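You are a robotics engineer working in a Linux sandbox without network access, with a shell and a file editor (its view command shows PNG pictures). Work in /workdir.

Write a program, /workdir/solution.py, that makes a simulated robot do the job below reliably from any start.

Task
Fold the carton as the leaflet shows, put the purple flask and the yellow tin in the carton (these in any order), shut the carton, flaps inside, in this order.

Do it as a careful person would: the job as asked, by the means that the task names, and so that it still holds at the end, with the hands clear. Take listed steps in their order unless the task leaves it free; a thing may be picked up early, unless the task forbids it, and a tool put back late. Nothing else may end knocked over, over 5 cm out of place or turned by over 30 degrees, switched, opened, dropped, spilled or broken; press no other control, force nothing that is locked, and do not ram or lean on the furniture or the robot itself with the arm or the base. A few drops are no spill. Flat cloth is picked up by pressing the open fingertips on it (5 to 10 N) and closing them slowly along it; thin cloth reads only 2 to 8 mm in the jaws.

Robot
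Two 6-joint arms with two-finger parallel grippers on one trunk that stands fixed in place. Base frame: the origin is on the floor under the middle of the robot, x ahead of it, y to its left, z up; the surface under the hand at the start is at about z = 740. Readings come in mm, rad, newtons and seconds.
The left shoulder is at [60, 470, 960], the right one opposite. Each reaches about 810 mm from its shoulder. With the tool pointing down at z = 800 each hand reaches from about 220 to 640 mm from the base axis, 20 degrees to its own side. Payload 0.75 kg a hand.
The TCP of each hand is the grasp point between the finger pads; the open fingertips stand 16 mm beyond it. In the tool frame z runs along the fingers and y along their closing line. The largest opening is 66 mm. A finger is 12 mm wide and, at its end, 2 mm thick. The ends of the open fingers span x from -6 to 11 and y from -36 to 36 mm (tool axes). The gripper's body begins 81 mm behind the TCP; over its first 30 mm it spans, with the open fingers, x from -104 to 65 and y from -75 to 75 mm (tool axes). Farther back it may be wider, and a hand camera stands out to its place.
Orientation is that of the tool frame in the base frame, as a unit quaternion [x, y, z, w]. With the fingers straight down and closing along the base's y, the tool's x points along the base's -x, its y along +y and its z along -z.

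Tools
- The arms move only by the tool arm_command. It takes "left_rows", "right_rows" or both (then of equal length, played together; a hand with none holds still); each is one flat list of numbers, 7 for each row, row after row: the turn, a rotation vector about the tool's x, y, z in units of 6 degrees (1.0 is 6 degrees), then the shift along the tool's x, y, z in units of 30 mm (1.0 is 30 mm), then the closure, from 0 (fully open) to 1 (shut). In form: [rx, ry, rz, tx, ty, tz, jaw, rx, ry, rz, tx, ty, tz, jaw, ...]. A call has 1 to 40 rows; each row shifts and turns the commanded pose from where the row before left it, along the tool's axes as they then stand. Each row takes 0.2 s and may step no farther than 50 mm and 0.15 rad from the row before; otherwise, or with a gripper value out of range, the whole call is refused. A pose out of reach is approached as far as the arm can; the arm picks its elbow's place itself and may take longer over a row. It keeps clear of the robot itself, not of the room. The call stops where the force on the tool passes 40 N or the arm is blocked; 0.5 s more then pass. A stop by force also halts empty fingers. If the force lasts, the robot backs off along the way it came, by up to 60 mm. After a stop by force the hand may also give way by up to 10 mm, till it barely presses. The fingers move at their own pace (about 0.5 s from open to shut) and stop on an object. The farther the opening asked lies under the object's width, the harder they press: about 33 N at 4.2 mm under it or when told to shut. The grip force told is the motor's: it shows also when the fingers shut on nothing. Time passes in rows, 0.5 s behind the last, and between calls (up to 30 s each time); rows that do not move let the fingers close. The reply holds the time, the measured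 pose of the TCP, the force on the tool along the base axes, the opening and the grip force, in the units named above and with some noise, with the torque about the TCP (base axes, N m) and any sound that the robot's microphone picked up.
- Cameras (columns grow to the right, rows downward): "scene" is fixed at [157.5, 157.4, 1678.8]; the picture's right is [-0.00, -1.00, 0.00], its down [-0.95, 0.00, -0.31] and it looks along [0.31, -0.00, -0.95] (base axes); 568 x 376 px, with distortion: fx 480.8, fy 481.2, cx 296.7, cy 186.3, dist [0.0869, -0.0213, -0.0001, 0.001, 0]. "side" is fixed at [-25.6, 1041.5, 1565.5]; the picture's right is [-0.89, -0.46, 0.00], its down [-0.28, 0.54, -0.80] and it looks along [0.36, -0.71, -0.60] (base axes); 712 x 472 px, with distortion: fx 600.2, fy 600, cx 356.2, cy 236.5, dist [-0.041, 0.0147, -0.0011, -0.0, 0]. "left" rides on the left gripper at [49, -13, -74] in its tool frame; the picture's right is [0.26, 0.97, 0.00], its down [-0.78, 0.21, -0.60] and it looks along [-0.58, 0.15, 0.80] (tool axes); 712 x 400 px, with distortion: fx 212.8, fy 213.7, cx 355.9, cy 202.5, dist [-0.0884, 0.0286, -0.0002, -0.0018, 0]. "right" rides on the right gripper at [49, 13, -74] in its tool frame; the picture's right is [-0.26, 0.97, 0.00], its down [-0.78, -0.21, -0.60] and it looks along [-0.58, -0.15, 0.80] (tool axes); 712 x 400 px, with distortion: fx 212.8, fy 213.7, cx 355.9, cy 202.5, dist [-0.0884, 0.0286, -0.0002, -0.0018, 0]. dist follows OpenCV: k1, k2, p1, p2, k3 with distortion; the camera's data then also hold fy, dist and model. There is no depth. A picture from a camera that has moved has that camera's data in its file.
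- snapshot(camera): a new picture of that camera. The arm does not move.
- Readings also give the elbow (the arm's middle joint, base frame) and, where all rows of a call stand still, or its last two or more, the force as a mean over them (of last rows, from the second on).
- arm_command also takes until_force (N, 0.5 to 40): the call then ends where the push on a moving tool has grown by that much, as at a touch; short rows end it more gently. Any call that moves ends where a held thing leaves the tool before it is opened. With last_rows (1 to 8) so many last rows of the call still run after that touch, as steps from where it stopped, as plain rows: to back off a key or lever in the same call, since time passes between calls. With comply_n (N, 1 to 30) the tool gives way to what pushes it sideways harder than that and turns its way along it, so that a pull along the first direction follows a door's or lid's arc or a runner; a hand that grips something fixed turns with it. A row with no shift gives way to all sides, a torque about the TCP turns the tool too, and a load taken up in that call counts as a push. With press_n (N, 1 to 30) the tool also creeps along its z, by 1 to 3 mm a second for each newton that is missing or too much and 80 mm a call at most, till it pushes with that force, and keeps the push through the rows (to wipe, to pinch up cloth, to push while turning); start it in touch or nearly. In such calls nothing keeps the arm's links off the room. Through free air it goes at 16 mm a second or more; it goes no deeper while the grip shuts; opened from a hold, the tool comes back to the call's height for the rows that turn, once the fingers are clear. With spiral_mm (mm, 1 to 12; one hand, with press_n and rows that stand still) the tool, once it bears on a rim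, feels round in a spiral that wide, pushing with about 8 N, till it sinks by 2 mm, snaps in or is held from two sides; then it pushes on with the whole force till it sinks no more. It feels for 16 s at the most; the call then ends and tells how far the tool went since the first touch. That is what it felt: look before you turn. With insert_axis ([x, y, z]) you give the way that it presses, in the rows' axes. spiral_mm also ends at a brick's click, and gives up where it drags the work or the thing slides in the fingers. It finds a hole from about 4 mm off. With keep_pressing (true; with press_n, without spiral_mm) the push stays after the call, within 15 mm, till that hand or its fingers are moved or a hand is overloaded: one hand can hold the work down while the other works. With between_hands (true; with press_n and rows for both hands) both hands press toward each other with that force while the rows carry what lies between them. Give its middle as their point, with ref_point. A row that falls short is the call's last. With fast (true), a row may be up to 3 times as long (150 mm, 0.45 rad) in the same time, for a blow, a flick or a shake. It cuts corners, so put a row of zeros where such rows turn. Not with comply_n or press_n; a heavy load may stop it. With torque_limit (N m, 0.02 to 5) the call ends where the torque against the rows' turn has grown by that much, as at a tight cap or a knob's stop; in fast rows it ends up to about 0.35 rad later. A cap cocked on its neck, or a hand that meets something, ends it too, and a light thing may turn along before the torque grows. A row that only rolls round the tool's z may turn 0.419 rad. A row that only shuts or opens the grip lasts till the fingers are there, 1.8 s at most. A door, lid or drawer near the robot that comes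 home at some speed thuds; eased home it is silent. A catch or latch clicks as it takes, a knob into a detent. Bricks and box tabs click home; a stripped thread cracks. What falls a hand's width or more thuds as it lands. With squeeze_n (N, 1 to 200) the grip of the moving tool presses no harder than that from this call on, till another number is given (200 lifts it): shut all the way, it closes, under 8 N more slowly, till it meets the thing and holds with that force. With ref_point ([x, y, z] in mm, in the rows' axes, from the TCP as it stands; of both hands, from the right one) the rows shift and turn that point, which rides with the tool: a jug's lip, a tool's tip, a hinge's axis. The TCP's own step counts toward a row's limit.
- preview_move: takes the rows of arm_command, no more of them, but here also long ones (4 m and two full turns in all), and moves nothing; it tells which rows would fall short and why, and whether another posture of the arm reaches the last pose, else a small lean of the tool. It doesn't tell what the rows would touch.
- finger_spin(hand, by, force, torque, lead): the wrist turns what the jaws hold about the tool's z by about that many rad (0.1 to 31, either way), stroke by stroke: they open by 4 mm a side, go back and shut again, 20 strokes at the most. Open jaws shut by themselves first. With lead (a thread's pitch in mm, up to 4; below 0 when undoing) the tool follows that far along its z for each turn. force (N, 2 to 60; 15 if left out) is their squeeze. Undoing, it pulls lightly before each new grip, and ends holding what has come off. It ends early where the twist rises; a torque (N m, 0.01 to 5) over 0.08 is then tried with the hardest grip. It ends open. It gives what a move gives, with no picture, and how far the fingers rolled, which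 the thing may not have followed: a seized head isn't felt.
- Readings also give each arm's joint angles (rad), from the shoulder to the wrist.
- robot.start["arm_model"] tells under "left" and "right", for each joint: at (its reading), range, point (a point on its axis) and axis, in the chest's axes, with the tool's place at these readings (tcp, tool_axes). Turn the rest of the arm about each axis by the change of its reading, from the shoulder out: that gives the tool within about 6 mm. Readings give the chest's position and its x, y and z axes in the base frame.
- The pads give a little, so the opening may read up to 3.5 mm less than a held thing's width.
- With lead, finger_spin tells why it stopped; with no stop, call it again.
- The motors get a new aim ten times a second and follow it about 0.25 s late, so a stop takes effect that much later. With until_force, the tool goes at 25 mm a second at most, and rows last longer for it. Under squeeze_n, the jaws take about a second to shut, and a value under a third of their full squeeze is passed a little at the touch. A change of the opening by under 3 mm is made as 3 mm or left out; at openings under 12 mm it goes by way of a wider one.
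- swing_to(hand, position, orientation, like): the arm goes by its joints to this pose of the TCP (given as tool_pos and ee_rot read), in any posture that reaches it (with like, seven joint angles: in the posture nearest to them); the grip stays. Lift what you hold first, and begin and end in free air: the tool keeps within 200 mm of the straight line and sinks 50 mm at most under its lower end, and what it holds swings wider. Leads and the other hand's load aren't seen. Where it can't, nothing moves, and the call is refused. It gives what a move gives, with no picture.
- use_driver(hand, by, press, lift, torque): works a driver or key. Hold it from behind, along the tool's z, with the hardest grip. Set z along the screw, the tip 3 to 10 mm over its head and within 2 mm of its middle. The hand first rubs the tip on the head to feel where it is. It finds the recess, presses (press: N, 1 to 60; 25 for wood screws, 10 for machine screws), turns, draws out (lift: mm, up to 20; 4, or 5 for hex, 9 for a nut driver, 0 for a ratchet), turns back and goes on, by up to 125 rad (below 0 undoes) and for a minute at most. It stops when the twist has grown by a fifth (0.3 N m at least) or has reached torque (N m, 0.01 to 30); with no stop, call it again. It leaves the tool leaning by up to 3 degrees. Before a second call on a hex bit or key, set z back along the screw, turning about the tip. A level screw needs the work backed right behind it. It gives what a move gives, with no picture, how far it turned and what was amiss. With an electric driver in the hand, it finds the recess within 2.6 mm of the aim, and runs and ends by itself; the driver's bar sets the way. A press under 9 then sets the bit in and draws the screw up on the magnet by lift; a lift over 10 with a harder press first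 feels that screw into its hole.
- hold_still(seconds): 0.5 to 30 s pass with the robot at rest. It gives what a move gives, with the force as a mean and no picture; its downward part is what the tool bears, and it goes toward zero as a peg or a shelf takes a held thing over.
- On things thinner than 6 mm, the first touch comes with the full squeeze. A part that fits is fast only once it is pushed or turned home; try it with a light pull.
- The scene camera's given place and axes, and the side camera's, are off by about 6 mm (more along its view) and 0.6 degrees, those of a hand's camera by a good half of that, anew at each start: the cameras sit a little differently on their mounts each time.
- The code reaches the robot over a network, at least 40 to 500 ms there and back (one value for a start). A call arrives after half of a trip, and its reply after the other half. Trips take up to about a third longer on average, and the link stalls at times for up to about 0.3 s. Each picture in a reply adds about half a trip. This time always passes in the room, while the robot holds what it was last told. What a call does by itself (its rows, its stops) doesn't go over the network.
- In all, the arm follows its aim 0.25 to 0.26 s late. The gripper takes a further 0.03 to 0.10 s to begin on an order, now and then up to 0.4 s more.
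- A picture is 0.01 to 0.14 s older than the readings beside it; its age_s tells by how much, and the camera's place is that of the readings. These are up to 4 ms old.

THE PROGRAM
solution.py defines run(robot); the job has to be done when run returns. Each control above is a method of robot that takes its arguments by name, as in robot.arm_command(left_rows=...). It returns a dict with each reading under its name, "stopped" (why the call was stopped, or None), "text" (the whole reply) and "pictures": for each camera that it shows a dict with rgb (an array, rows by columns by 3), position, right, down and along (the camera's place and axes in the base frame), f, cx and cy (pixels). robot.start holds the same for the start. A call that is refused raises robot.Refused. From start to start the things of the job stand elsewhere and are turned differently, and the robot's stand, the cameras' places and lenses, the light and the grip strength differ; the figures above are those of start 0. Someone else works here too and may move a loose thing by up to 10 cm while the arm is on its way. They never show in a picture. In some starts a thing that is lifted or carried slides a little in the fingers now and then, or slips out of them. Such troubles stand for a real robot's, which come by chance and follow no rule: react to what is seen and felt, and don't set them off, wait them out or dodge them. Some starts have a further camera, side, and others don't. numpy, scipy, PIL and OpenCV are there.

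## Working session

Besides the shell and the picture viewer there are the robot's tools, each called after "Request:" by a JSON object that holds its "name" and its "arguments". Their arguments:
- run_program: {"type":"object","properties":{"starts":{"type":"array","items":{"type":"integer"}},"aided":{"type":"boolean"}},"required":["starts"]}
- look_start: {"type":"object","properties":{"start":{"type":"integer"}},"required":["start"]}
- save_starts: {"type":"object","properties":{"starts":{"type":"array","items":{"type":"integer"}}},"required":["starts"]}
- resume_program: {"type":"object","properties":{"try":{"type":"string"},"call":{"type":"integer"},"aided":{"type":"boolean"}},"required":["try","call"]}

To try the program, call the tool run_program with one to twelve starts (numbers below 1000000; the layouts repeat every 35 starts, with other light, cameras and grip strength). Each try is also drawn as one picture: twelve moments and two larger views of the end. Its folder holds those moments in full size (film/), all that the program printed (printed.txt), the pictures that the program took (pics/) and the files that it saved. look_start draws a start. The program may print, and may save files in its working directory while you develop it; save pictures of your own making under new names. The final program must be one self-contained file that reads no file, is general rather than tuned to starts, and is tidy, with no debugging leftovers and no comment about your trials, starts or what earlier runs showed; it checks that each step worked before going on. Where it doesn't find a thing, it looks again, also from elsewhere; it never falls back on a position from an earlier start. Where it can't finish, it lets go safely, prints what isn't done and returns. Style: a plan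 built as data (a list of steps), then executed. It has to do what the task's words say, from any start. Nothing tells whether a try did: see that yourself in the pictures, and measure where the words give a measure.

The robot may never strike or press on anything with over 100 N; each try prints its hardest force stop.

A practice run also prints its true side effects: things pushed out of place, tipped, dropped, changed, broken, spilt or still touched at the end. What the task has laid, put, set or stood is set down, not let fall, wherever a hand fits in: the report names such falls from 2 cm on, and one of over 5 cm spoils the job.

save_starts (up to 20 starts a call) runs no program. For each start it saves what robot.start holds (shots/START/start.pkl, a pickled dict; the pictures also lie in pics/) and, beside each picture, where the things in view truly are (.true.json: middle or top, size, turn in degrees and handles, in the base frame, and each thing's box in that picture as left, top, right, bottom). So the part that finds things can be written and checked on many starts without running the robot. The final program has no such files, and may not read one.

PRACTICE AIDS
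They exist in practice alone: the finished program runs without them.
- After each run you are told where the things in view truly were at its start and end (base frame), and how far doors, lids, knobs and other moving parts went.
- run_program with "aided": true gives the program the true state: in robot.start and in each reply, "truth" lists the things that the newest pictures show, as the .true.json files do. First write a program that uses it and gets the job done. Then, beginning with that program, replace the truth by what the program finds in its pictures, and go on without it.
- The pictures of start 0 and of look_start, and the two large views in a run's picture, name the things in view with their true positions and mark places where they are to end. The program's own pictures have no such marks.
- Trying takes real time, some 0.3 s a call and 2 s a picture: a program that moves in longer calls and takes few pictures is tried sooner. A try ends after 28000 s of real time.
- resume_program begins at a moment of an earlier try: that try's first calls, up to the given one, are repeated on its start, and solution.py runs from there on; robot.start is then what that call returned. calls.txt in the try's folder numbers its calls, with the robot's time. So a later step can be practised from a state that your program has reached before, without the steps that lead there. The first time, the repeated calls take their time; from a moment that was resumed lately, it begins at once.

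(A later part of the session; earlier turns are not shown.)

```bash
cd /workdir; cat src/6_hands.py
```

```text
# ---------------------------------------------------------------- what the hands can do

class Crease(namedtuple('Crease', 'name point out width stiff', defaults=(4.5,))):
    """A point of a crease and the panel beyond it; stiff is the push at its edge per 100 degrees."""

    def axes(self, angle):
        return self.out * cos(angle) + Z * sin(angle), Z * cos(angle) - self.out * sin(angle)

    def outside(self, angle, reach):
        """The point of the panel's outer face that far from the crease."""
        along, across = self.axes(angle)
        return self.point + Z * HALF + along * reach - across * HALF


class Hands:
    """Moves that the job's steps are made of."""

    def __init__(self, robot):
        self.rig = Rig(robot)
        self.eyes = Eyes(self.rig)
        self.left, self.right = self.rig.arms
        self.angles, self.tried = self.eyes.carton.angles, 0

    @property
    def frame(self):
        return self.eyes.carton.frame

    def other(self, arm):
        return self.right if arm is self.left else self.left

    def nearer(self, P):
        return self.left if P[1] > 0 else self.right

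    def rise(self, arm, height):
        if arm.force.any():
            arm.to(force=[0, 0, 0])
        P = arm.wish()
        if P[2] < TABLE + height - 5:
            arm.to(np.r_[P[:2], TABLE + height], step=15)

    def park(self, *arms):
        """Takes the hands, one after the other, up and out to their own sides."""
        for arm in arms:
            P = np.array([330, arm.side * 470, TABLE + 230])
            if np.linalg.norm(arm.wish() - P) > 30:
                self.rig.align()
                self.rise(arm, 120)
                arm.swing(P, attitude(X, 0, -X))
        self.rig.align()

    def views(self):
        """Views of the whole work place, for as long as they are asked for: from above, by the hands, from the side."""
        self.park(*self.rig.arms)
        yield self.eyes.fixed_view('scene')
        for x in (330, 440):
            for arm in self.rig.arms:
                arm.swing(np.array([x, arm.side * 90, TABLE + 230]), attitude(X, 18, -X))
                arm.wait(2)
                view = self.eyes.hand_view(arm)
                self.park(arm)
                yield view
        if 'side' in self.eyes.twists:
            yield self.eyes.fixed_view('side')

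    def find(self, *things):
        """Looks till it has seen all these things, passing over the views that have misled it; gives the views."""
        views = []
        for view in self.views():
            things = [thing for thing in things if len(views) < thing.missed % 4 or not self.eyes.spot(view, thing)]
            views.append(view)
            if not things:
                return views
        raise Trouble(f'the {things[0].name} is not to be seen')

    def hover(self, spot, camera=None):
        """Brings the nearer hand's camera over a spot of the carton, the other hand being parked."""
        arm = self.nearer(self.frame(*spot, 0))
        camera = arm.side * Y if camera is None else camera
        self.rig.align()
        self.rise(arm, 120)
        arm.swing(self.frame(*spot, 135), self.frame.R @ attitude(-camera, 10, camera))
        arm.wait(2)
        return arm

    def inspect(self, names, spot, camera=None):
        """Looks how far these creases are bent; the hands must be off the carton."""
        self.park(self.other(self.nearer(self.frame(*spot, 0))))
        arm = self.hover(spot, camera)
        view = self.eyes.look(arm, *names)
        self.park(arm)
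        return [self.eyes.measure(view, name) for name in names]

    def hold(self, arm, spot, tilt=45, gap=OPENING, press=20):
        """Presses both fingertips on the carton, coming from the arm's own side."""
        R = attitude(-arm.side * Y, tilt, arm.side * Y)
        arm.swing(self.frame(*spot, 110), rot(Z, np.clip(self.frame.yaw, -6, 6)) @ R, [8, 0, 16], gap)
        arm.to(self.frame(*spot, 50))
        arm.wait(2)
        self.eyes.look(arm)
        arm.to(self.frame(*spot, 15), rot(Z, np.clip(self.frame.yaw, -6, 6)) @ R)
        arm.to(self.frame(*spot, THICK), step=4)
        arm.to(force=-press * Z)
        self.rig.align()

    def prise(self, arm, c, camera, peak, firmly):
        """Lifts a flat panel a little: one finger pins the card, the other squeezes the edge and the hand rolls."""
        f, out = self.frame, self.frame.R @ c.out
        edge, squeeze = f(c.outside(0, c.width)), min(2.45 * c.stiff, 11)

        def hand(roll, gap, way):
            R = f.R @ attitude(c.out, roll, camera)
            return R, fingertip(R, way, gap), gap

        arm.to(edge + 5 * out + 8 * Z, *hand(-5, OPENING, out))
        arm.to(edge + 5 * out, step=4)
        arm.to(force=-4 * Z)
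        arm.to(edge, force=-4 * Z - 4 * out, step=2)
        arm.to(force=-18 * Z - 4 * out)
        for k in range(1, 9):
            arm.to(edge, *hand(-5 + .8 * k, OPENING - 3.2 * k, out))
            arm.wait(2)
            self.rig.play(squeeze_n=squeeze)
            gripped = arm.opening > arm.gap + 2.5
            if gripped:
                break
        if gripped:
            pin, lead = c.outside(0, c.width - arm.opening) + Z * THICK, .8 * k - 2.8
            arm.clench = arm.opening - (14 if firmly else 10)
            for angle in np.linspace(0, peak, math.ceil(peak / 6) + 1):
                v = c.outside(angle, c.width) - pin
                roll = math.degrees(math.atan2(v[2], v @ c.out)) + .4 * (angle == 0) + lead
                arm.to(f(pin), *hand(roll, np.linalg.norm(v), -out), force=-20 * Z - min(peak, squeeze - 3) * out, rows=2)
            arm.wait(min(peak // 2, 10))
            self.rig.play(squeeze_n=squeeze + 3 * firmly)
            gripped = arm.opening > arm.clench + 1.5
            arm.clench = arm.opening - 1.5
            arm.to(force=-13 * Z - 4 * out)
        arm.clench = OPENING
        arm.to(gap=min(arm.opening + 3, OPENING), force=-6 * Z, rows=4)
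        arm.to(gap=OPENING, rows=4)
        arm.to(edge + 5 * out + (4 + c.width * sin(peak)) * Z, force=[0, 0, 0], tip=hand(0, OPENING, out)[1])
        self.rig.play()
        arm.to(edge + 6 * out + 25 * Z, *hand(-5, OPENING, out))
        arm.wait(2)
        self.rig.play(squeeze_n=200)
        return gripped

    def lift_edge(self, arm, c, camera, peaks=(30,) * 4):
        """Comes to a panel's edge and sees to it that a fingertip fits under it.

        A narrow panel is eased first with a small lift, which gives the finger a deeper bite for the full one.
        """
        R = self.frame.R @ attitude(c.out, -5, camera)
        arm.swing(self.frame(c.outside(0, c.width + 6) + 100 * Z), R, fingertip(R, self.frame.R @ c.out))
        arm.to(self.frame(c.outside(0, c.width + 6) + 25 * Z))
        arm.wait(2)
        if self.angles[c.name] > 8 and self.eyes.measure(self.eyes.look(arm, c.name), c.name) > 20:
            return
        self.angles[c.name] = 0
        for peak in peaks:
            self.eyes.look(arm)
            if self.prise(arm, c, camera, peak, firmly=peak > peaks[0]) and peak == max(peaks):
                self.angles[c.name] = 12
                self.eyes.look(arm)
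                return
        raise Trouble(f'the edge of the {c.name} does not come up')

    def sweep(self, arm, c, hand, first, last):
        """Carries a raised panel from one angle to another with a fingertip that comes from under its edge."""
        f, most = self.frame, c.width / 2 - 6
        for angle in np.linspace(first, last, int(abs(last - first) / 7) + 2):
            along, across = c.axes(angle)
            depth = np.interp(angle, [45, 80], [min(c.outside(first, c.width)[2], most), most])
            P = c.outside(angle, c.width) - depth * (Z + c.out * .17 if angle < 80 else along)
            force = c.stiff * angle / 100 * across - np.interp(angle, [10, 40, 75], [5, 4, 0]) * along
            arm.to(f(P), *hand(angle), force=f.R @ force * (last > first), step=6, rows=6 if angle == first < last else 1)

    def overbend(self, arm, c, hand, peak):
        """Bends a raised panel so far past its place, and so long, that it springs back to that place."""
        f, holder, first = self.frame, self.other(arm), min(self.angles[c.name], 60)
        peak += 8 * (first > 30)
        holder.to(force=-20 * Z + 3 * f.R @ c.out)
        arm.to(f(c.outside(0, c.width + 6) + 8 * Z), *hand(first))
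        arm.to(f(c.outside(0, c.width + 4) + Z), step=2)
        self.sweep(arm, c, hand, first, peak)
        self.rig.pause(5)
        self.sweep(arm, c, hand, peak, .55 * peak)
        arm.to(arm.wish() + f.R @ c.out * 6)
        self.rise(arm, 70)
        holder.to(force=-20 * Z)
        self.angles[c.name] = .63 * (peak - 12)
        self.rig.play()

    def open_hand(self, c, camera):
        """For sweep: the outer of the open fingers pushes, the other one stands over the carton."""
        def hand(angle):
            R = self.frame.R @ rot(np.cross(camera, Z), np.interp(angle, [15, 70], [0, 15])) @ attitude(-c.out, 6, camera)
            return R, fingertip(R, self.frame.R @ c.out), OPENING
        return hand

    def shut_hand(self, arm, c, camera):
        """For sweep: the shut fingers push from outside. The hand is first turned that way."""
        def hand(angle):
            R = self.frame.R @ attitude(-c.out, np.interp(angle, [30, 100], [30, 40]), camera)
            return R, TIP, 0
        arm.to(self.frame(c.outside(0, c.width + 12) + 45 * Z))
        arm.swing(self.frame(c.outside(0, c.width + 12) + 40 * Z), *hand(0))
        return hand

    def turn_ear(self, arm, s, peak):
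        """Bends the ear at this arm's end of a side wall (s: 1 for the far one); the other finger backs that wall."""
        t = arm.side

        def pose(angle, wide=0, backed=False):
            R = self.frame.R @ rot(Y, 6 * (s < 0)) @ attitude(-t * Y, 18, -t * Y)
            pivot = np.array([s * np.interp(angle, [90, 130], [86, 82]), t * 71, 22])
            along, across = t * Y * cos(angle) - s * X * sin(angle), -t * Y * sin(angle) - s * X * cos(angle)
            P = pivot + along * (34 - .105 * angle) - across * 7.4 + s * X * (2.5 + wide)
            gap = np.interp(angle, [112, 140], [94, 82.4]) - s * P[0] if angle > 90 else 20 + angle / 9
            gap = 81.5 - s * P[0] if backed else gap
            return self.frame(P), R, fingertip(R, -s * self.frame.R[:, 0], gap), gap

        _, *hand = pose(0, 12)
        arm.swing(self.frame(55 * s, 105 * t, 95), *hand)
        arm.wait(2)
        self.eyes.look(arm)
        arm.to(pose(0, 12)[0] + 40 * Z)
        arm.to(*pose(0, 12), step=12)
        for angle in np.linspace(0, peak, 16):
            arm.to(*pose(angle))
        self.rig.pause(5)
        for angle in (140, 128, 116, 105, 95, 85, 75):
            arm.to(*pose(angle, backed=True), rows=2)
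        self.rise(arm, 80)
```

```bash
cd /workdir; cat src/7_job.py src/8_plan.py
```

```text
# ---------------------------------------------------------------- the job

# Where the carton may lie for some steps: how near to the robot, the areas that must be free (X from and to, Y from and
# to), and where wrists pass (the arm's side, 0 for the nearer one; X; Y; most and least distance from its shoulder).
Station = namedtuple('Station', 'nearest areas wrists')
Wrist = namedtuple('Wrist', 'side x y most least', defaults=(0,))
LID_AREAS = [(-70, 85, 0, 283), (-70, 110, 119, 245)]
FOR_FAR_SIDE = Station(295, LID_AREAS + [(-70, 122, -160, 120), (120, 150, -45, 45)], [(0, 109, 25, 555)])
FOR_EARS = Station(358, LID_AREAS + [(-70, 122, -160, 120), (-135, -70, -40, 40)],
                   [(0, 6, 25, 555), (1, 98, 172, 572), (-1, 98, -172, 572), (1, 0, 138, 555), (-1, 0, -138, 555)])
FOR_FRONT = Station(278, LID_AREAS + [(-70, 85, -175, 0), (-45, 45, -215, -175)],
                    [(-1, 0, 2, 565), (-1, 0, -234, 565, 345), (1, 0, 66, 555)])
FOR_LID = Station(353, LID_AREAS + [(-70, 85, -80, 0), (-120, 135, 175, 215), (-45, 45, 283, 400)],
                  [(1, 96, 195, 555), (1, 30, 88, 570), (1, 130, 153, 566), (-1, 0, -4, 555)])

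SIDES = {'far': 1, 'near': -1}
BACK = Crease('back', 74 * Y, Y, 38)
GRIP = np.array([2.5, 0, 8])
WIDTH = {'yellow tin': 53, 'purple flask': 42}
BERTH = {'yellow tin': (-27, 27), 'purple flask': (30, -2)}
OVER_WALLS = 56

# Poses for calibration, by the left arm: the fingertips' place from the blank's middle, the lean, the camera's side.
POSES = [((0, 60, 140), X, 15, -X), ((-30, 90, 80), -Y, 35, -X), ((40, 40, 70), Y, 20, -X), ((60, 0, 90), X - Y, 30, Y - X),
         ((10, -40, 70), -Y, 38, Y), ((50, 70, 80), X, 20, Y), ((-30, 20, 110), -X, 10, Y), ((-10, 110, 90), X, 0, -X),
         ((-30, 60, 90), X, 0, -Y), ((50, 10, 70), X, 25, -Y), ((0, 100, 70), -Y, 18, -Y)]


def on_lid(back, slope, reach, inward=0.0):
    """A point by the lid, that far from its crease, when the back wall and the lid make these angles with the table."""
    along, across = BACK.axes(slope)
    return BACK.point + Z * HALF + BACK.width * BACK.axes(back)[0] + reach * along + inward * across


def on_flap(back, slope, flap, reach, inward=0.0):
    along, across = BACK.axes(slope + flap)
    return on_lid(back, slope, 138) + reach * along + inward * across


class Job(Hands):
    """The steps. Each takes the work as it finds it, and raises Trouble unless it sees that it has done its part."""

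    def survey(self):
        self.rig.anchor()
        self.find(self.eyes.carton, self.eyes.tin, self.eyes.flask)

    def calibrate(self):
        """Learns from pictures of the blank where the hands and the cameras really are."""
        eyes, sightings = self.eyes, []

        def from_above():
            view = eyes.fixed_view('scene')
            return fit(view, eyes.carton, self.frame, np.zeros((6, 6)), np.array([20, 20, 3]), steps=(1, 1, .5, .5)).frame

        before = from_above()
        for arm in self.rig.arms:
            mirror = np.array([1, arm.side, 1])
            for place, toward, tilt, camera in POSES:
                R, P = attitude(toward * mirror, tilt, camera * mirror), self.frame(0, 50, 0) + place * mirror
                P[0] = np.clip(P[0], 290, 440)
                while arm.stretch(P, R) > 560:
                    P += [-2, arm.side * 4, 0]
                if arm.posture(P - R @ TIP, R) is not None:
                    arm.swing(P, R)
                    arm.wait(2)
                    sightings.append(eyes.sight(arm))
            self.park(arm)
            good = sum(1 for s in sightings if s and s.arm is arm)
            expect(good > 4, f'the {arm.name} camera sees too little of the blank')
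        expect(max(before.off(from_above())) < 2, 'the blank has been moved')
        eyes.carton.frame = calibrate(self.rig.arms, [s for s in sightings if s], self.frame)
        for camera, twist in eyes.twists.items():
            twist += fit(eyes.fixed_view(camera), eyes.carton, self.frame, np.diag([8] * 3 + [.012] * 3), np.zeros(3),
                         steps=(2, 2, 1, 1, .5)).twist

    def site(self, station, now):
        """The best place for the carton at a station, or the present one if that will do."""
        room = self.eyes.room
        cost = np.maximum(station.nearest - room.x, 0.0)
        for side, dx, dy, most, least in (Wrist(*wrist) for wrist in station.wrists):
            own = side or np.where(room.y > 0, 1, -1)
            x, y = self.left.chain.point[1, :2]
            distance = np.hypot(room.x + dx - x, room.y + (dy if side else own * dy) - own * y)
            cost += abs(distance - np.clip(distance, least, most))
        own = Map((-152, 156), (-400, 404), room.pitch)
        stencil = own.cover(station.areas, Frame(0, 0)).astype(np.float32) * room.pitch ** 2 / 200
        cost += cv2.filter2D(1.0 - self.eyes.free, -1, stencil, borderType=cv2.BORDER_REPLICATE)
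        ease = cv2.GaussianBlur(cost, (0, 0), 1.6) + .02 * room.x + .004 * np.hypot(room.x - now.x, room.y - now.y)
        best = np.unravel_index(ease.argmin(), room.size)
        if abs(now.yaw) < 3 and sample(cost, room.cells(now.origin[None]))[0] < cost[best] + 4:
            return now
        return Frame(float(room.x[best]), float(room.y[best]))

    def work_zone(self, stations):
        """The room that the carton and the fingers will take up at these stations and between them."""
        room, carton, frame = self.eyes.room, self.eyes.carton, self.frame
        zone = np.zeros(room.size, bool)
        for station in stations:
            target = self.site(station, frame)
            zone |= room.cover(station.areas, target)
            for share in np.linspace(0, 1, 8):
                zone |= carton.draw(room.cells(frame.toward(target, share)(carton.shape()[:2])), room.size) > 0
            frame = target
        return zone

    def make_room(self, *stations):
        """Sets the tin and the flask aside where they are in the way."""
        eyes = self.eyes
        for _ in range(4):
            eyes.chart(self.find(eyes.carton, eyes.tin, eyes.flask))
            zone = self.work_zone(stations)
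            clear = eyes.room.clearance(zone)
            gaps = {item: sample(clear, eyes.room.cells(item.frame(item.shape()[0]))).min()
                    for item in (eyes.tin, eyes.flask)}
            item = min(gaps, key=gaps.get)
            if gaps[item] > 6:
                return
            self.set_aside(item, zone)
        raise Trouble(f'the {item.name} stays in the way')

    def set_aside(self, item, zone):
        """Carries a thing to the nearest free spot from which the same hand can later take it to the carton."""
        room, other = self.eyes.room, self.eyes.flask if item is self.eyes.tin else self.eyes.tin
        taken = other.draw(room.cells(other.frame(other.shape()[:2])), room.size)
        clear = np.minimum(room.clearance(zone | ~self.eyes.free), room.clearance(taken > 0) - 20)
        if item is self.eyes.flask:
            clear = cv2.erode(clear, np.ones((1, 70 // room.pitch)))
        spots = {}
        for arm in self.rig.arms:
            stretch = arm.stretch(room.points(), attitude(-arm.side * Y, 24, arm.side * Y))
            cost = np.maximum([WIDTH[item.name] / 2 + 18 - clear, stretch - 560, 300 - room.x], 0).sum(0)
            cost += .02 * np.hypot(room.x - item.frame.x, room.y - item.frame.y)
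            spots[arm] = room.points(13).reshape(-1, 3)[cost.argmin()], 3 * cost.min()
        arm, tilt = self.pick_up(item, spots, 48)
        passed = np.linspace(item.frame.origin, spots[arm][0])
        by_other, by_carton = (np.linalg.norm(passed - frame.origin, axis=1).min() for frame in (other.frame, self.frame))
        height = OVER_WALLS if by_carton < 120 and self.angles['front'] > 45 else 34 if by_other < 120 else 10
        self.carry(arm, tilt, item, [arm.wish() + height * Z, spots[arm][0] + height * Z, spots[arm][0]])

    def grasps(self, item, targets, steepest):
        """The ways (arm, heading, tilt) to take a thing and to set it down at that arm's target, the easiest first."""
        other, found = self.eyes.flask if item is self.eyes.tin else self.eyes.tin, []
        P, rim = item.frame(0, 0, 13), np.vstack([thing.frame(thing.shape()[1]) for thing in (other, self.eyes.carton)])
        rim = rim[rim[:, 2] > TABLE + 15]
        skews = [(turn, 0) for turn in range(0, 360, 15)] if item is self.eyes.tin else [
            (end + skew, abs(skew)) for end in (0, 180) for skew in (0, -11, 11, -22, 22, -32, 32)]
        for arm, (target, cost) in targets.items():
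            for turn, skew in skews:
                way = rot(Z, item.frame.yaw + turn) @ Y
                for tilt in range(12, steepest + 1, 6):
                    R, there = attitude(way, tilt, -way), attitude(-arm.side * Y, tilt, arm.side * Y)
                    low = [P + s * out * R[:, 1] for s in (1, -1) for out in (25, 31, 37)] + [P - 105 * way] * (tilt > 30)
                    room = np.linalg.norm((rim - np.array(low)[:, None])[..., :2], axis=2).min()
                    crowding = np.interp(room, [3, 8, 17, 21], [300, 80, 60, 0])
                    if max(arm.stretch(P, R), np.max(arm.stretch(target, there))) < 572:
                        found.append((cost + tilt + 1.5 * skew + crowding + 8 * arm.side * way[1], arm, way, tilt))
        return (grasp for _, *grasp in sorted(found, key=lambda grasp: grasp[0]) if self.approach(item, *grasp))

    def approach(self, item, arm, way, tilt):
        """The poses by which a hand comes to a thing, or None unless it reaches them all and can lift the thing."""
        R, P = attitude(way, tilt, -way), item.frame(0, 0, 13)
        poses = [(P + 117 * Z - 50 * way, R), (P - 75 * R[:, 2], R), (P - 40 * R[:, 2], R), (P, R)]
        if all(arm.posture(point - R @ GRIP, R) is not None for point, _ in poses + [(P + 36 * Z, R)]):
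            return poses

    def pick_up(self, item, targets, steepest):
        """Takes hold of a thing after a look from close by; gives the arm and the hand's tilt."""
        for _ in range(3):
            arm, way, tilt = next(self.grasps(item, targets, steepest), (None,) * 3)
            expect(arm, f'the {item.name} is out of reach')
            poses, planned = self.approach(item, arm, way, tilt), item.frame
            arm.swing(*poses[0], GRIP)
            arm.to(*poses[1])
            arm.wait(2)
            item.missed = 0 if self.eyes.spot(self.eyes.hand_view(arm), item, planned, 110) else item.missed + 1
            expect(not item.missed, f'the {item.name} has gone')
            turn = wrapped(item.frame.yaw - planned.yaw) * (item is self.eyes.flask)
            poses = self.approach(item, arm, rot(Z, turn) @ way, tilt)
            if poses and planned.off(item.frame)[0] < 20 and abs(turn) < 15:
                break
            self.park(arm)
        else:
            raise Trouble(f'the {item.name} keeps moving')
        arm.to(*poses[2])
        arm.to(*poses[3], step=8)
        arm.wait(1)
        arm.to(gap=WIDTH[item.name], rows=4)
        arm.clench = 0
        arm.wait(3)
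        self.rig.play()
        expect(abs(arm.opening - WIDTH[item.name] + 1) < 5, f'the {item.name} is not in the fingers')
        return arm, tilt

    def carry(self, arm, tilt, item, path):
        """Takes the held thing along a path, turning it along the carton on the second leg, and sets it down."""
        start = arm.wish()
        try:
            arm.to(path[0], step=8)
            arm.to(path[1], attitude(-arm.side * Y, tilt, arm.side * Y))
            for P in path[2:-1]:
                arm.to(P)
            arm.to(path[-1] + 6 * Z, step=10)
            arm.to(path[-1], force=-2 * Z, step=3)
            self.rig.play(carrying=True)
            expect(arm.opening > WIDTH[item.name] - 6, f'the {item.name} has slipped out')
        except Trouble:
            self.rig.anchor()
            if arm.opening > WIDTH[item.name] - 6:
                self.rise(arm, 13 + OVER_WALLS)
                arm.to(start + OVER_WALLS * Z)
                arm.to(start, step=8)
                self.rig.play(carrying=True)
            raise
        arm.clench = OPENING
        arm.to(gap=WIDTH[item.name] + 9, rows=3)
        arm.wait(2)
        self.rise(arm, 70)
        self.park(arm)

    def slide(self, station):
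        """Slides and turns the carton to a station, under the fingertips of both hands."""
        walled = self.angles['front'] > 45
        for _ in range(7):
            goal, spots = self.site(station, self.frame), {}
            if goal is self.frame:
                return
            for arm, y in ((self.left, 200), (self.right, 20 if walled else -135)):
                spots[arm] = np.clip(360 - (self.frame(0, y, 0) + goal(0, y, 0))[0] / 2, -55, 55) * (not walled), y
                self.hold(arm, spots[arm], tilt=26 if walled else 34, gap=12, press=10)
            start = before = self.frame
            shift, turn = start.off(goal)
            for share in np.linspace(0, 1, int(shift / 6 + turn / 2) + 3)[1:]:
                after = start.toward(goal, share)
                for arm, spot in spots.items():
                    arm.to(after(*spot, THICK), force=2.5 * unit(after(*spot, 0) - before(*spot, 0)) - 10 * Z)
                self.rig.align()
                before = after
            for arm in spots:
                arm.wait(2)
                self.rise(arm, 120)
            self.eyes.carton.frame = goal
            self.find(self.eyes.carton)
        raise Trouble('the carton does not slide to its place')

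    def shortfall(self, outcome):
        """Looks at the creases that a step has to bend, and names those that rest short of their angle."""
        angles = self.inspect(*outcome)
        return ', '.join(f'the {name} rests at {angle:.0f} degrees'
                         for (name, least), angle in zip(outcome.least.items(), angles) if angle < least)

    def fold_side(self, where):
        s, arm = SIDES[where], self.nearer(self.frame.origin)
        c, camera = Crease(where + ' side', np.array([81.5 * s, 25 * arm.side, 0]), s * X, 38), -arm.side * Y
        self.park(arm)
        self.hold(self.other(arm), (-20 * s, -25 * arm.side))
        self.lift_edge(arm, c, camera)
        self.overbend(arm, c, self.open_hand(c, camera), 143)
        self.angles.update({f'{where} {end} ear': -6 for end in ('front', 'back')})
        self.park(arm)

    def fold_ears(self, end):
        arm, names = self.left if end == 'back' else self.right, [f'{where} {end} ear' for where in SIDES]
        self.park(arm)
        self.hold(self.other(arm), (0, -5 * arm.side), tilt=40, gap=54)
        for name, s in zip(names, SIDES.values()):
            if self.angles[name] < 75:
                self.turn_ear(arm, s, 153 + 6 * (self.angles[name] > 45))
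                self.angles[name] = 87
        self.park(arm)

    def curl_front(self):
        """Bends the inner wall and the strip that will be the front wall's top."""
< truncated lines 275-308 >
... 29, 3, 9), (21, 0, 29, 3, 9),
                                              (13, -3, 29, 4, 7), (11, -3, 22, 4, 7), (9, -3, 17, 4, 5), (6, -3, 17, 3, 3)):
            arm.to(f(0, -75.4 + min(tilt, 0) * .5, height), *hand(tilt, gap), force=f.R @ [0, push, -down], rows=4)
            self.rig.play(squeeze_n=200)
        self.seat_tabs()

    def seat_tabs(self):
        """Squeezes the inner wall's foot outward with a fingertip till the tabs drop, and lets the wall go."""
        arm, f = self.right, self.frame
        for tilt in (-9, -13, -6):
            for gap in (17, 14, 11, 8, 11, 14):
                arm.clench = gap
                arm.to(f(0, -65.7, 6), *self.astride(tilt, max(gap, 12), 1), force=f.R @ [0, -2, -3], rows=2)
                arm.wait(4)
                self.rig.play()
            if self.rig.clicks >= 2:
                break
        arm.clench = OPENING
        for gap in (20, 30):
            arm.to(f(0, -79.5, 7), *self.astride(-6, gap), force=[0, 0, 0], rows=3)
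        arm.to(f(0, -85, 14))
        arm.to(f(0, -90, 70))
        self.angles.update(front=89, top=82, inner=96)
        self.park(arm, self.left)

    def press_front(self):
        """Presses on the front wall's top with both fingertips of the right hand."""
        arm, y = self.right, -69
        arm.swing(self.frame(0, y, 100), self.frame.R @ attitude(Y, 10, -Y), TIP, 60)
        arm.wait(2)
        self.eyes.look(arm)
        arm.to(self.frame(0, y, 48))
        arm.to(self.frame(0, y, 42), step=3)
        for force in (5, 10):
            arm.to(force=-force * Z)
            arm.wait(3)
        self.park(arm)
        self.rig.play()

    def lock_front(self):
        """Presses the tabs home into their slots; unless they have clicked, they are seated once more."""
        self.press_front()
        if self.rig.clicks < 2:
            self.hold(self.left, (0, 40), gap=18)
            self.right.swing(self.frame(0, -81, 100), *self.astride(-3, 34))
            self.right.wait(2)
            self.eyes.look(self.right)
            self.right.to(self.frame(0, -81, 6), step=10)
            self.right.to(self.frame(0, -77, 6), *self.astride(-3, 20), rows=4)
            self.seat_tabs()
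            self.press_front()
        expect(self.rig.clicks >= 2, 'the tabs have not clicked home')

    def fold_wing(self, where):
        s, arm = SIDES[where], self.left
        c = Crease(where + ' wing', np.array([77 * s, 195, 0]), s * X, 29.5)
        self.park(arm)
        self.hold(self.right, (0, 130), gap=44)
        self.lift_edge(arm, c, -Y, (4, 30, 30) * 2)
        self.overbend(arm, c, self.open_hand(c, -Y), 159)
        self.park(arm)

    def fold_flap(self):
        arm, c = self.left, Crease('flap', 250 * Y, Y, 30, 5)
        self.hold(self.right, (0, 130), gap=30)
        self.lift_edge(arm, c, -X)
        self.overbend(arm, c, self.shut_hand(arm, c, -X), 88)
        self.park(arm)

    def loosen_back(self):
        """Pulls the lid up by its flap, so that it stays off the table for a finger to get under it."""
        arm, flap = self.left, self.angles['flap']

        def pose(back, slope, reach=25):
            return self.frame(on_flap(back, slope, flap, reach)), self.frame.R @ attitude(-Y, 90 - flap - slope, -X)

        self.hold(self.right, (0, 0), gap=50)
        slope = self.angles['back'] + self.angles['lid']
        arm.swing(*pose(slope, slope, 110), [2.5, 0, 0], 26)
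        arm.to(*pose(slope, slope, 65))
        arm.wait(2)
        self.eyes.look(arm)
        arm.to(*pose(slope, slope), step=10)
        arm.to(gap=0)
        arm.wait(4)
        self.rig.play()
        for slope in np.arange(slope + 4, 61, 4):
            pull = np.interp(slope, [0, 20], [2, 5])
            arm.to(*pose(.8 * slope, slope), force=self.frame.R @ BACK.axes(slope)[0] * pull, step=10)
        self.rig.pause(3)
        for slope in range(56, 27, -4):
            arm.to(*pose(.95 * slope, slope), force=[0, 0, 0], step=10)
        arm.wait(2)
        self.rig.play()
        arm.to(gap=36)
        arm.wait(3)
        self.rig.play()
        arm.to(*pose(.95 * slope, slope, 75))
        self.angles['back'] = 19
        self.park(arm)

    def stowed(self, item):
        """Tells whether a thing lies on the carton's floor, clear of where the lid's flap and wings go."""
        x, y, _ = self.frame.local(item.frame(item.shape()[0])).T
        return abs(x).max() < 71 and -61 < y.min() and y.max() < 68

    def amiss(self, items):
        """Looks into the carton and gives those of the things that have yet to be put in their berths."""
        eyes, view = self.eyes, self.eyes.look(self.hover((0, 0)))
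        self.park(*self.rig.arms)
        wrong = [item for item in items if not (eyes.spot(view, item, self.frame, 70) and self.stowed(item))]
        if wrong == [eyes.flask] and self.frame.local(eyes.tin.frame.origin)[0] > BERTH['yellow tin'][0] + 9:
            return [eyes.tin, eyes.flask]
        return wrong

    def bring(self, item):
        """Carries a thing over the far wall and sets it on the carton's floor."""
        def paths(shift=0):
            x, y = BERTH[item.name] + shift * Y[:2]
            return {arm: (self.frame([(130, 65 * arm.side, OVER_WALLS), (x, y, OVER_WALLS), (x, y, THICK)]) + 13 * Z, 0)
                    for arm in self.rig.arms}

        self.eyes.chart(self.find(item))
        if not any(self.grasps(item, paths(), 24)):
            self.set_aside(item, self.work_zone([FOR_LID]))
            self.find(item)
        arm, tilt = self.pick_up(item, paths(), 24)
        cap_to_front = np.sign(arm.pose(arm.aim)[1][:, 2] @ item.frame.R[:, 1]) * arm.side * (item is self.eyes.flask)
        self.carry(arm, tilt, item, [arm.wish() + 36 * Z, *paths(8 * cap_to_front)[arm][0]])

    def stow(self, *names):
        """Sees to it that all these things lie in the carton; one that was pushed away is emptied and slid back."""
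        items = [item for item in (self.eyes.tin, self.eyes.flask) if item.name in names]
        wrong = self.amiss(items)
        if wrong and self.site(FOR_LID, self.frame).off(self.frame)[0] > 50:
            self.make_room(FOR_LID)
            self.slide(FOR_LID)
            wrong = self.amiss(items)
        for item in wrong:
            self.bring(item)
        wrong = [item.name for item in self.amiss(items)]
        expect(not wrong, f'not in place on the floor of the carton: {", ".join(wrong)}')

    def raise_lid(self):
        """The right hand holds a side wall, leaning out of the flap's way, while the left one pushes the lid over."""
        left, right = self.rig.arms
        s = SIDES['near' if self.frame(-168, -110, 0)[0] > TRUNK + 10 + 8 * self.tried else 'far']

        def pinch(back, lean=7):
            R = self.frame.R @ rot(Y, s * lean) @ attitude(Y, 46, -Y)
            return self.frame(80.5 * s, -20, 22) - back * R[:, 2], R

        right.swing(*pinch(130), TIP, 24)
        right.to(*pinch(55))
        right.wait(2)
        self.eyes.look(right, 'back')
        right.to(*pinch(0), step=8)
        right.wait(2)
        self.rig.play()
        right.to(gap=0)
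        right.wait(4)
        right.to(force=-6 * Z)
        left.swing(self.frame(0, 320, 140), self.frame.R @ attitude(-Y, 46, -X), TIP, 0)
        f = self.frame
        left.to(f(0, 305, 70))
        left.to(f(0, 285, 20))
        self.rig.play()
        for slope in range(14, 147, 6):
            lag = max(67 - slope, 0)
            left.to(f(on_lid(min(.85 * slope, 90), slope, 138 - 18 * cos(lag), -HALF - 2 - 18 * sin(lag))), step=14)
        self.rig.pause(4)
        right.to(*pinch(0, 0), force=[0, 0, 0], rows=5)
        right.wait(1)
        self.rig.play()
        right.to(gap=24)
        right.wait(3)
        self.rig.play()
        right.to(*pinch(70), step=12)
        right.to(f(60 * s, -160, 70))
        self.rig.align()
        self.angles.update(back=90, lid=56)

    def tuck_flap(self):
        """One finger of the right hand holds the lid down, the other pushes the flap in; the left hand backs the carton."""
        left, right = self.rig.arms
        first = np.clip(90 + self.angles['lid'], 161, 165)

        def straddle(slope, ahead, depth, over=0):
            """The outer fingertip is that far ahead of the flap's crease and that far below the lid."""
            gap = min(math.hypot(ahead + 38, depth), 64)
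            R = self.frame.R @ attitude(Y, math.degrees(math.asin(depth / gap)) + slope - 180, -X)
            P = self.frame(on_lid(90, slope, 138 + ahead, depth - HALF)) + over * Z
            return P, R, fingertip(R, -self.frame.R[:, 1], gap), gap

        def push(slope, ahead, depth, force, down=1):
            right.to(*straddle(slope, ahead, depth), force=self.frame.R @ [0, force, -down], step=4)
            left.to(force=self.frame.R @ [0, -force / 2, 0])
            self.rig.align()

        left.swing(self.frame(on_lid(90, 146, 118, -HALF - 2)), self.frame.R @ attitude(-Y, 46, -X), TIP, 0)
        for slope, reach in ((151, 110), (155, 90), (158, 64)):
            left.to(self.frame(on_lid(90, slope, reach, -HALF - 2)), force=-2 * Z, step=6)
        self.angles.update(back=90, lid=first - 93)
        right.swing(self.frame(0, -120, 120), self.frame.R @ attitude(Y, 30, -X), TIP, 64)
        right.wait(2)
        self.eyes.look(right, 'back')
        f = self.frame
        right.to(*straddle(first, 31, 22, 40))
        right.to(*straddle(first, 31, 22), force=-Z, step=6)
        right.wait(2)
        self.rig.align()
        left.to(force=[0, 0, 0])
        for y, z in ((50, 85), (95, 70), (88, 32)):
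            left.to(f(0, y, z))
        left.to(f(0, 75.4, 32), step=3)
        left.wait(2)
        self.rig.play()
        for ahead, depth, force in ((18, 23, 0), (12, 26, 1), (6, 28, 2), (-1, 27, 3), (-5, 21, 4)):
            push(first, ahead, depth, force)
        right.wait(3)
        self.rig.play()
        expect(right.lag() @ f.R[:, 1] > -8, 'the flap does not bend in')
        push(170.5, -5, 20, 4)
        right.wait(2)
        self.rig.play()
        expect(right.lag()[2] < 7, 'the flap has caught on the front wall')
        for pose in ((176, -4, 16, 4, 3), (177, 2, 5, 0, 5), (178, 8, 0, 0, 7), (180, 8, -4, 0, 10)):
            push(*pose)
        self.rig.pause(3)
        left.to(f(0, 100, 40))
        self.angles.update(back=88, lid=92, flap=88)
        self.park(left, right)

    def shut(self):
        if self.angles['lid'] < 58:
            self.raise_lid()
        self.tuck_flap()
        self.rig.pause(4)

    def let_go(self):
        """Frees both hands, wherever they are, and takes them away."""
        self.rig.anchor()
        for arm in self.rig.arms:
            arm.clench = OPENING
            arm.to(gap=min(arm.opening + 10, OPENING), rows=4)
        self.rig.play(squeeze_n=200)
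        self.rig.align()
        for arm in self.rig.arms:
            self.rise(arm, 120)
        self.park(*self.rig.arms)
        self.rig.play()

    def regain(self, step):
        """After trouble: frees the hands, finds the carton anew and tells whether the step is done all the same."""
        self.let_go()
        undone = step.states and self.eyes.tell_apart(step.states) is not step.states[-1]
        self.find(self.eyes.carton)
        return step.outcome and not undone and not self.shortfall(step.outcome)


# ---------------------------------------------------------------- the plan

# The carton is slid to a step's station before its action, and the outcome is looked at after it.
# States are the sets of angles to which the carton may spring if the action is broken off; the last is the wanted one.
Step = namedtuple('Step', 'name action arguments station outcome states', defaults=((), None, None, ()))

# The least angles at which creases must rest, and from where they are seen: over a spot, the camera on a side.
Outcome = namedtuple('Outcome', 'least spot camera', defaults=(None,))

PLAN = [
    Step('find the blank, the tin and the flask', Job.survey),
    Step('calibrate the hands and cameras', Job.calibrate),
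    Step('make room for folding', Job.make_room, (FOR_FAR_SIDE, FOR_EARS, FOR_FRONT, FOR_LID)),
    Step('fold up the far side', Job.fold_side, ('far',), FOR_FAR_SIDE, Outcome({'far side': 75}, (0, 0))),
    Step('fold up the near side', Job.fold_side, ('near',), FOR_EARS, Outcome({'near side': 75}, (0, 0))),
    Step('turn in the back ears', Job.fold_ears, ('back',), FOR_EARS,
         Outcome({'far back ear': 75, 'near back ear': 75}, (0, 71))),
    Step('turn in the front ears', Job.fold_ears, ('front',), FOR_EARS,
         Outcome({'far front ear': 75, 'near front ear': 75}, (0, -71))),
    Step('bend the inner wall', Job.curl_front, (), FOR_FRONT, Outcome({'top': 45}, (0, -110), -X)),
    Step('raise the front wall and roll it over the ears', Job.close_front, (), None, Outcome({'front': 78}, (0, -60), -X)),
    Step('lock the tabs', Job.lock_front),
    Step('make room for the lid', Job.make_room, (FOR_LID,)),
    Step("fold the lid's far wing", Job.fold_wing, ('far',), FOR_LID, Outcome({'far wing': 86}, (0, 190))),
    Step("fold the lid's near wing", Job.fold_wing, ('near',), FOR_LID, Outcome({'near wing': 86}, (0, 190))),
    Step("fold the lid's flap", Job.fold_flap, (), FOR_LID, Outcome({'flap': 38}, (0, 230), -X)),
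    Step('loosen the back crease', Job.loosen_back, (), FOR_LID, Outcome({'back': 12}, (0, 120), -X)),
    Step('put the yellow tin in the carton', Job.stow, ('yellow tin',)),
    Step('put the purple flask in the carton, beside the tin', Job.stow, ('yellow tin', 'purple flask')),
    Step('shut the carton, flaps inside', Job.shut, (), None,
         Outcome({'lid': 85, 'flap': 55, 'far wing': 40, 'near wing': 40}, (0, -20)),
         ({'back': 19, 'lid': 0, 'flap': 52}, {'back': 52, 'lid': 44, 'flap': 70}, {'back': 88, 'lid': 86})),
]
TRIES = 5


def attempt(job, step):
    """Does a step and checks it; after trouble it tries again, with the carton a little farther from the trunk."""
    for tried in range(TRIES):
        try:
            job.tried, job.eyes.confirmed = tried, tried > 0
            if not (tried and job.regain(step)):
                if step.station:
                    job.slide(step.station._replace(nearest=step.station.nearest + 5 * tried))
                step.action(job, *step.arguments)
                shortfall = step.outcome and job.shortfall(step.outcome)
                expect(not shortfall, shortfall)
            job.rig.play()
            return True
        except (Trouble, job.rig.robot.Refused, ValueError, cv2.error) as trouble:
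            print(f'Trouble with "{step.name}": {trouble}')
    return False


def run(robot):
    job = Job(robot)
    for done, step in enumerate(PLAN):
        if not attempt(job, step):
            attempt(job, Step('let go', Job.let_go))
            print('Not done:', '; '.join(step.name for step in PLAN[done:]))
            return
    print('The carton is folded, filled and shut.')
```

```bash
cd /workdir; sed -n 275,310p src/7_job.py; cat src/3_vision.py
```

```text
        arm, c = self.right, Crease('top', -112 * Y, -Y, 42, 3.2)
        self.park(self.left)
        self.lift_edge(arm, c, -X, (45,) * 4)
        hand = self.shut_hand(arm, c, -X)
        self.hold(self.left, (0, -78), gap=30)
        self.overbend(arm, c, hand, 120)
        self.park(arm, self.left)

    def astride(self, tilt, gap, way=-1):
        """The right hand's pose for the front wall, with the outer finger or the inner one as its point."""
        R = self.frame.R @ attitude(Y, tilt, -X)
        return R, fingertip(R, way * self.frame.R[:, 1], gap), gap

    def close_front(self):
        """Raises the front wall with one finger while the other rolls the inner wall over the ears."""
        arm, wall, hand = self.right, Crease('front', -74 * Y, -Y, 38), self.astride
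        self.hold(self.left, (0, 40), gap=18)
        arm.swing(self.frame(0, -175, 110), *hand(40, OPENING))
        arm.to(self.frame(0, -165, 45))
        arm.wait(2)
        self.eyes.look(arm)
        f, self.rig.clicks = self.frame, 0
        arm.to(f(0, -130, 10), *hand(40, OPENING))
        arm.to(f(0, -120, 1), step=4)
        arm.to(f(0, -107, 1), force=f.R @ [0, 2, 0], step=4)
        for angle in range(20, 93, 8):
            depth = np.interp(angle, [20, 46], [12, 0])
            P = wall.outside(angle, np.interp(angle, [20, 46], [38, 26])) + depth * np.array([0, sin(44), -cos(44)])
            tilt = np.interp(angle, [40, 92], [40, 58])
            arm.to(f(P), *hand(tilt, OPENING), force=f.R @ wall.axes(angle)[1] * angle / 15, step=5)
        arm.to(f(0, -75.4, 28), *hand(58, 44), rows=3)
        self.rig.play(squeeze_n=14)
        expect(arm.lag()[2] < 8, 'the finger has caught on the front wall')
        for height, tilt, gap, push, down in ((28, 44, 37, 5, 2), (28, 26, 31, 3, 7), (27, 10, 29, 3, 9), (21, 0, 29, 3, 9),
                                              (13, -3, 29, 4, 7), (11, -3, 22, 4, 7), (9, -3, 17, 4, 5), (6, -3, 17, 3, 3)):
            arm.to(f(0, -75.4 + min(tilt, 0) * .5, height), *hand(tilt, gap), force=f.R @ [0, push, -down], rows=4)


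# ---------------------------------------------------------------- pictures

class Map:
    """A grid over the table; rows run along the base's x, columns along its y."""

    def __init__(self, x, y, pitch):
        self.corner, self.pitch = np.array([x[0], y[0]]), pitch
        self.x, self.y = np.meshgrid(np.arange(*x, pitch), np.arange(*y, pitch), indexing='ij')
        self.size = self.x.shape

    def points(self, height=0.0):
        return np.stack([self.x, self.y, np.full(self.size, TABLE + height)], -1)

    def cells(self, P):
        return ((P[..., :2] - self.corner) / self.pitch)[..., ::-1]

    def cover(self, areas, frame):
        """The cells within any of these rectangles of a frame."""
        x, y, _ = np.moveaxis(frame.local(self.points()), 2, 0)
        return np.any([(x0 <= x) & (x <= x1) & (y0 <= y) & (y <= y1) for x0, x1, y0, y1 in areas], 0)

    def clearance(self, taken):
        """How far each cell is from the taken ones; below zero within them."""
        outside, inside = (cv2.distanceTransform(mask.astype(np.uint8), cv2.DIST_L2, 5) for mask in (~taken, taken))
        return (outside - inside) * self.pitch


def sample(image, uv):
    uv = np.asarray(uv, np.float32)
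    shape, uv = uv.shape[:-1], uv.reshape(-1, uv.shape[-2], 2)
    values = cv2.remap(image.astype(np.float32, copy=False), uv[..., 0], uv[..., 1], cv2.INTER_LINEAR)
    return values.reshape(shape + image.shape[2:])


def grown(mask, cells):
    return cv2.dilate(mask.astype(np.uint8), cv2.getStructuringElement(cv2.MORPH_ELLIPSE, (2 * cells + 1,) * 2))


class View:
    """A picture with its camera (R's rows: right, down, along) and its colours, judged against the table's."""

    def __init__(self, picture, pose=None, fingers=()):
        self.p, self.R = pose or self.given(picture)
        self.focus = np.array([picture['f'], picture.get('fy', picture['f'])])
        self.middle = np.array([picture['cx'], picture['cy']])
        self.dist = np.array(picture.get('dist', np.zeros(5)), float)
        self.rgb = cv2.GaussianBlur(np.asarray(picture['rgb'], np.float32), (0, 0), .7) + 3
        self.size = self.rgb.shape[:2]
        logs = np.log(self.rgb)
        tones = np.dstack([logs[..., 0] - logs[..., 1], logs[..., 2] - logs[..., 1], logs[..., 1]])
        red, blue, light = np.moveaxis(tones - self.table_tone(tones), 2, 0)
        hidden = np.zeros(self.size, np.uint8)
        for finger in fingers:
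            cv2.fillConvexPoly(hidden, cv2.convexHull(self.project(finger).astype(np.int32)), 1)
        light = self.light = np.where((grown(hidden, 12) > 0) & (light < -.35), -9, light)
        glare = (self.rgb[..., 0] > 238) | (self.rgb[..., 0] > 210) & (tones[..., 0] > -.03) & (red > .05)
        brown = (blue < -.03) & (blue > -.3 - red) & (light > -1.2)
        self.table = (red < .12) & (blue > -.3) & (blue < .3 + .2 * light) & (light > -1.2) & ~glare
        self.card, self.bleached = brown & (red > .16), brown & glare
        self.yellow = ~self.table & (blue < -.03 - red) & ((red < .45) | (blue < -1)) & (light > -1.2)
        self.purple = (red + blue > .42) & (blue > .03) & (blue < red + .05) & (abs(light + 3) < 2.8)
        self.pale = ~self.table & ~self.card & (light > -.3)
        self.shiny = ~self.table & (red < .25) & (light > .2)

    @staticmethod
    def given(picture):
        axes = np.array([picture['right'], picture['down'], picture['along']], float)
        return np.array(picture['position'], float), squared_up(axes)

    def table_tone(self, tones):
        """The table and the card make two peaks in redness, a known way apart."""
        seen = sample(tones, self.project(Map((230, 570), (-130, 340), 4).points())).reshape(-1, 3)
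        seen = seen[seen[:, 2] > 4.3]
        trial = np.arange(-.3, .04, .01)
        near = [np.exp(-((seen[:, :1] - trial - lead) / .04) ** 2).sum(0) for lead in (0, .32)]
        best = trial[np.argmax(np.sqrt(near[0]) + .6 * np.sqrt(near[1]))]
        table = seen[abs(seen[:, 0] - best) < .05]
        return np.median(table, 0) if len(table) > 30 else np.array([best if len(seen) > 30 else -.15, -.16, 5])

    def project(self, P, twist=None):
        p, R = (self.p, self.R) if twist is None else self.twisted(twist)
        c = (P - p) @ R.T
        xy = c[..., :2] / np.maximum(c[..., 2:], np.linalg.norm(c[..., :2], axis=-1, keepdims=True) / 3 + 1e-6)
        x, y = xy[..., 0], xy[..., 1]
        k1, k2, p1, p2, k3 = self.dist
        r2 = x * x + y * y
        s = np.minimum(r2, 4.5)
        gain = 1 + s * (k1 + s * (k2 + s * k3))
        return self.middle + self.focus * np.stack([x * gain + 2 * p1 * x * y + p2 * (r2 + 2 * x * x),
                                                    y * gain + 2 * p2 * x * y + p1 * (r2 + 2 * y * y)], -1)

    def twisted(self, twist):
        return self.p + twist[:3], self.R @ spun(twist[3:]).T

    def placed(self, p, R):
        view = copy.copy(self)
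        view.p, view.R = p, R
        return view

    def matter(self, thing):
        """How much each pixel speaks for being part of the thing, from -1 to 1."""
        if thing.name == 'carton':
            return (self.card | self.bleached).astype(np.float32) - self.table
        if thing.name == 'yellow tin':
            kinds = [self.yellow, self.table | self.purple, self.pale | self.shiny, self.card]
            votes = np.select(kinds, [1, -1, .8, -.7], -.2)
        else:
            votes = np.select([self.purple, self.table, self.yellow, self.card, self.pale], [1, -1, 0, -.9, .7], .1)
        return votes.astype(np.float32)

    def hue(self, thing):
        """Where the thing's own colour shows (1), as against white or glare (0) and a colour that it cannot have (-1)."""
        if thing.name == 'carton':
            return np.ones(self.size)
        return 1.0 * self.yellow - self.purple if thing.name == 'yellow tin' else self.purple


def search(view, thing, guess, span, turns):
    """The frame within span of the guess whose silhouette best covers the thing's colours, and how well (to 1)."""
    shape = thing.shape()[:2]
    radius = np.linalg.norm(shape[..., :2], axis=-1).max() + 20
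    pitch, level = max(1.5, radius / 80), shape[..., 2].mean()
    wide = Map((guess.x - radius - span, guess.x + radius + span), (guess.y - radius - span, guess.y + radius + span), pitch)
    own = Map((guess.x - radius, guess.x + radius), (guess.y - radius, guess.y + radius), pitch)
    matter, hue = (sample(layer(thing), view.project(wide.points(level))) for layer in (view.matter, view.hue))
    found = []
    for turn in turns:
        rays = guess.moved(0, 0, turn)(shape) - view.p
        mask = thing.draw(own.cells(view.p + rays * (TABLE + level - view.p[2]) / np.minimum(rays[..., 2:], -5)), own.size)
        body, rim = (np.float32(area / max(area.sum(), 1)) for area in (mask, grown(mask, 7) - grown(mask, 1)))
        doubt = np.clip(.2 - 2 * cv2.matchTemplate(hue, body, cv2.TM_CCORR), 0, .4)
        _, score, _, (column, row) = cv2.minMaxLoc(cv2.matchTemplate(matter, .6 * body - .4 * rim, cv2.TM_CCORR) - doubt)
        found.append((score, guess.moved(row * pitch - span, column * pitch - span, turn)))
    score, frame = max(found, key=lambda pair: pair[0])
    return frame, score


Fit = namedtuple('Fit', 'frame twist shift covariance agreed denied')


def fit(view, thing, frame, camera_doubt, frame_doubt, hinges=(), ignored=(), steps=(2, 1, 1, .5)):
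    """Draws the thing's silhouette onto its border with the table, by moving camera, thing and hinges.

    Each may move by about its doubt: a matrix that makes the camera's twist, the frame's spread, and 3 degrees.
    """
    used = thing.plain & ~thing.borne_by(*ignored)
    matter = view.matter(thing)
    layers = np.dstack([matter > 0, view.table, view.rgb]).astype(np.float32)

    def state(x):
        return frame.moved(*x[6:9] * frame_doubt), camera_doubt @ x[:6]

    def pixels(x):
        place, twist = state(x)
        return view.project(place(thing.shape({h: thing.angles[h] + 3 * v for h, v in zip(hinges, x[9:])})), twist)

    x = np.zeros(9 + len(hinges))
    for step in steps:
        uv = pixels(x)
        face, index, normal = silhouette(view, thing, uv, used)
        if len(index) < 8:
            return Fit(frame, np.zeros(6), np.zeros(6), np.eye(6), 0, 0)
        at = uv[face, index]
        miss, found = border(layers, at, normal, step)
        slopes = np.array([((pixels(x + .01 * d)[face, index] - at) * normal).sum(1) / .01 for d in np.eye(len(x))]).T
        change, noise = np.zeros(len(x)), max(1.5 * step, .7)
        for scale in (6, 3, 1.5, 1, 1):
            weight = found / (1 + ((slopes @ change - miss) / noise / scale) ** 2) / (2 * noise) ** 2
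            information = slopes.T * weight @ slopes + np.eye(len(x))
            change = np.linalg.solve(information, slopes.T @ (weight * miss) - x)
        x += change
    agreed = found & (abs(slopes @ change - miss) < 1.5)
    within, beyond = (sample(np.dstack([matter, view.light]), at + d * normal) for d in (-5, 5))
    denied = (within[:, 0] < -.5) | (beyond[:, 0] > .5) & (abs(within[:, 1] - beyond[:, 1]) < .15)
    denied = len(np.unique(at[denied & ~agreed] // 5, axis=0))
    return Fit(*state(x), x[:6], np.linalg.inv(information)[:6, :6], agreed.sum(), denied)


def silhouette(view, thing, uv, used):
    """The outline points that border on the background: their face, their number and the way out of the thing."""
    along = uv[2] - uv[0]
    across = along[:, ::-1] * [1, -1] / (np.linalg.norm(along, axis=1, keepdims=True) + 1e-9)
    index, normal = np.tile(np.arange(len(across)), 2), np.r_[across, -across]
    face = (((uv[1] - uv[0])[index] * normal).sum(1) > 0).astype(int)
    at, mask = uv[face, index], thing.draw(uv, view.size)
    keep = used[index] & (at > 3).all(1) & (at < np.array(view.size[::-1]) - 4).all(1)
    keep &= sample(mask, at + 2.5 * normal) + sample(mask, at + 5 * normal) < .1
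    return face[keep], index[keep], normal[keep]


def border(layers, at, normal, step, count=11):
    """How far along each normal the thing's colour gives way to the table's, and whether it does."""
    lag = max(1, round(2 / step))
    k = np.arange(-count - lag - 1, count + lag + 2)
    profile = sample(layers, at[:, None] + normal[:, None] * (k * step)[:, None])
    inside, table, rgb = profile[..., 0], profile[..., 1], profile[..., 2:]

    def shifted(values, by):
        return values[:, lag + 1 + by:lag + 2 + by + 2 * count]
    gate = (shifted(inside, -lag) + shifted(inside, -lag - 1) > 1.2) & (shifted(table, lag) + shifted(table, lag + 1) > 1.2)
    rise = np.linalg.norm(shifted(rgb, 1) - shifted(rgb, -1), axis=2)
    turning = .3 + np.maximum(shifted(table, lag // 2 + 1) - shifted(table, -(lag // 2) - 1), 0)
    score = gate * rise * turning * np.exp(-.5 * np.linspace(-1, 1, 2 * count + 1) ** 2)
    best, rows = np.clip(score.argmax(1), 1, 2 * count - 1), np.arange(len(at))
    a, b, c = (rise[rows, best + d] for d in (-1, 0, 1))
    fine = np.clip(.5 * (a - c) / np.minimum(a - 2 * b + c, -1e-6), -1, 1)
    return (best - count + fine) * step, score[rows, best] > 0


def best_angle(view, thing, name, angles):
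    """That angle of a hinge at which the parts on it best cover the card's colour and follow the picture's edges."""
    moving, matter = thing.borne_by(name), view.matter(thing)
    own = thing.plain & (thing.owner == list(thing.parts).index(name))
    others = thing.draw(view.project(thing.frame(thing.shape()[:2])), view.size, ~moving)
    light = np.where(view.light > -9, view.light, np.nan).astype(np.float32)
    scores = []
    for angle in angles:
        uv = view.project(thing.frame(thing.shape({name: angle})))
        covered = (thing.draw(uv, view.size, moving) > others) * matter
        along = uv[2, own] - uv[0, own]
        length = np.linalg.norm(along, axis=1, keepdims=True) + 1e-9
        across = along[:, ::-1] * [1, -1] / length
        rise = [abs(sample(light, at + 1.2 * across) - sample(light, at - 1.2 * across)) for at in uv[:2, own]]
        scores.append(covered.sum() / length.mean() ** 2 / 16 + np.tanh(np.nan_to_num(rise) / .08).sum() / 2)
    return float(angles[np.argmax(scores)])
```

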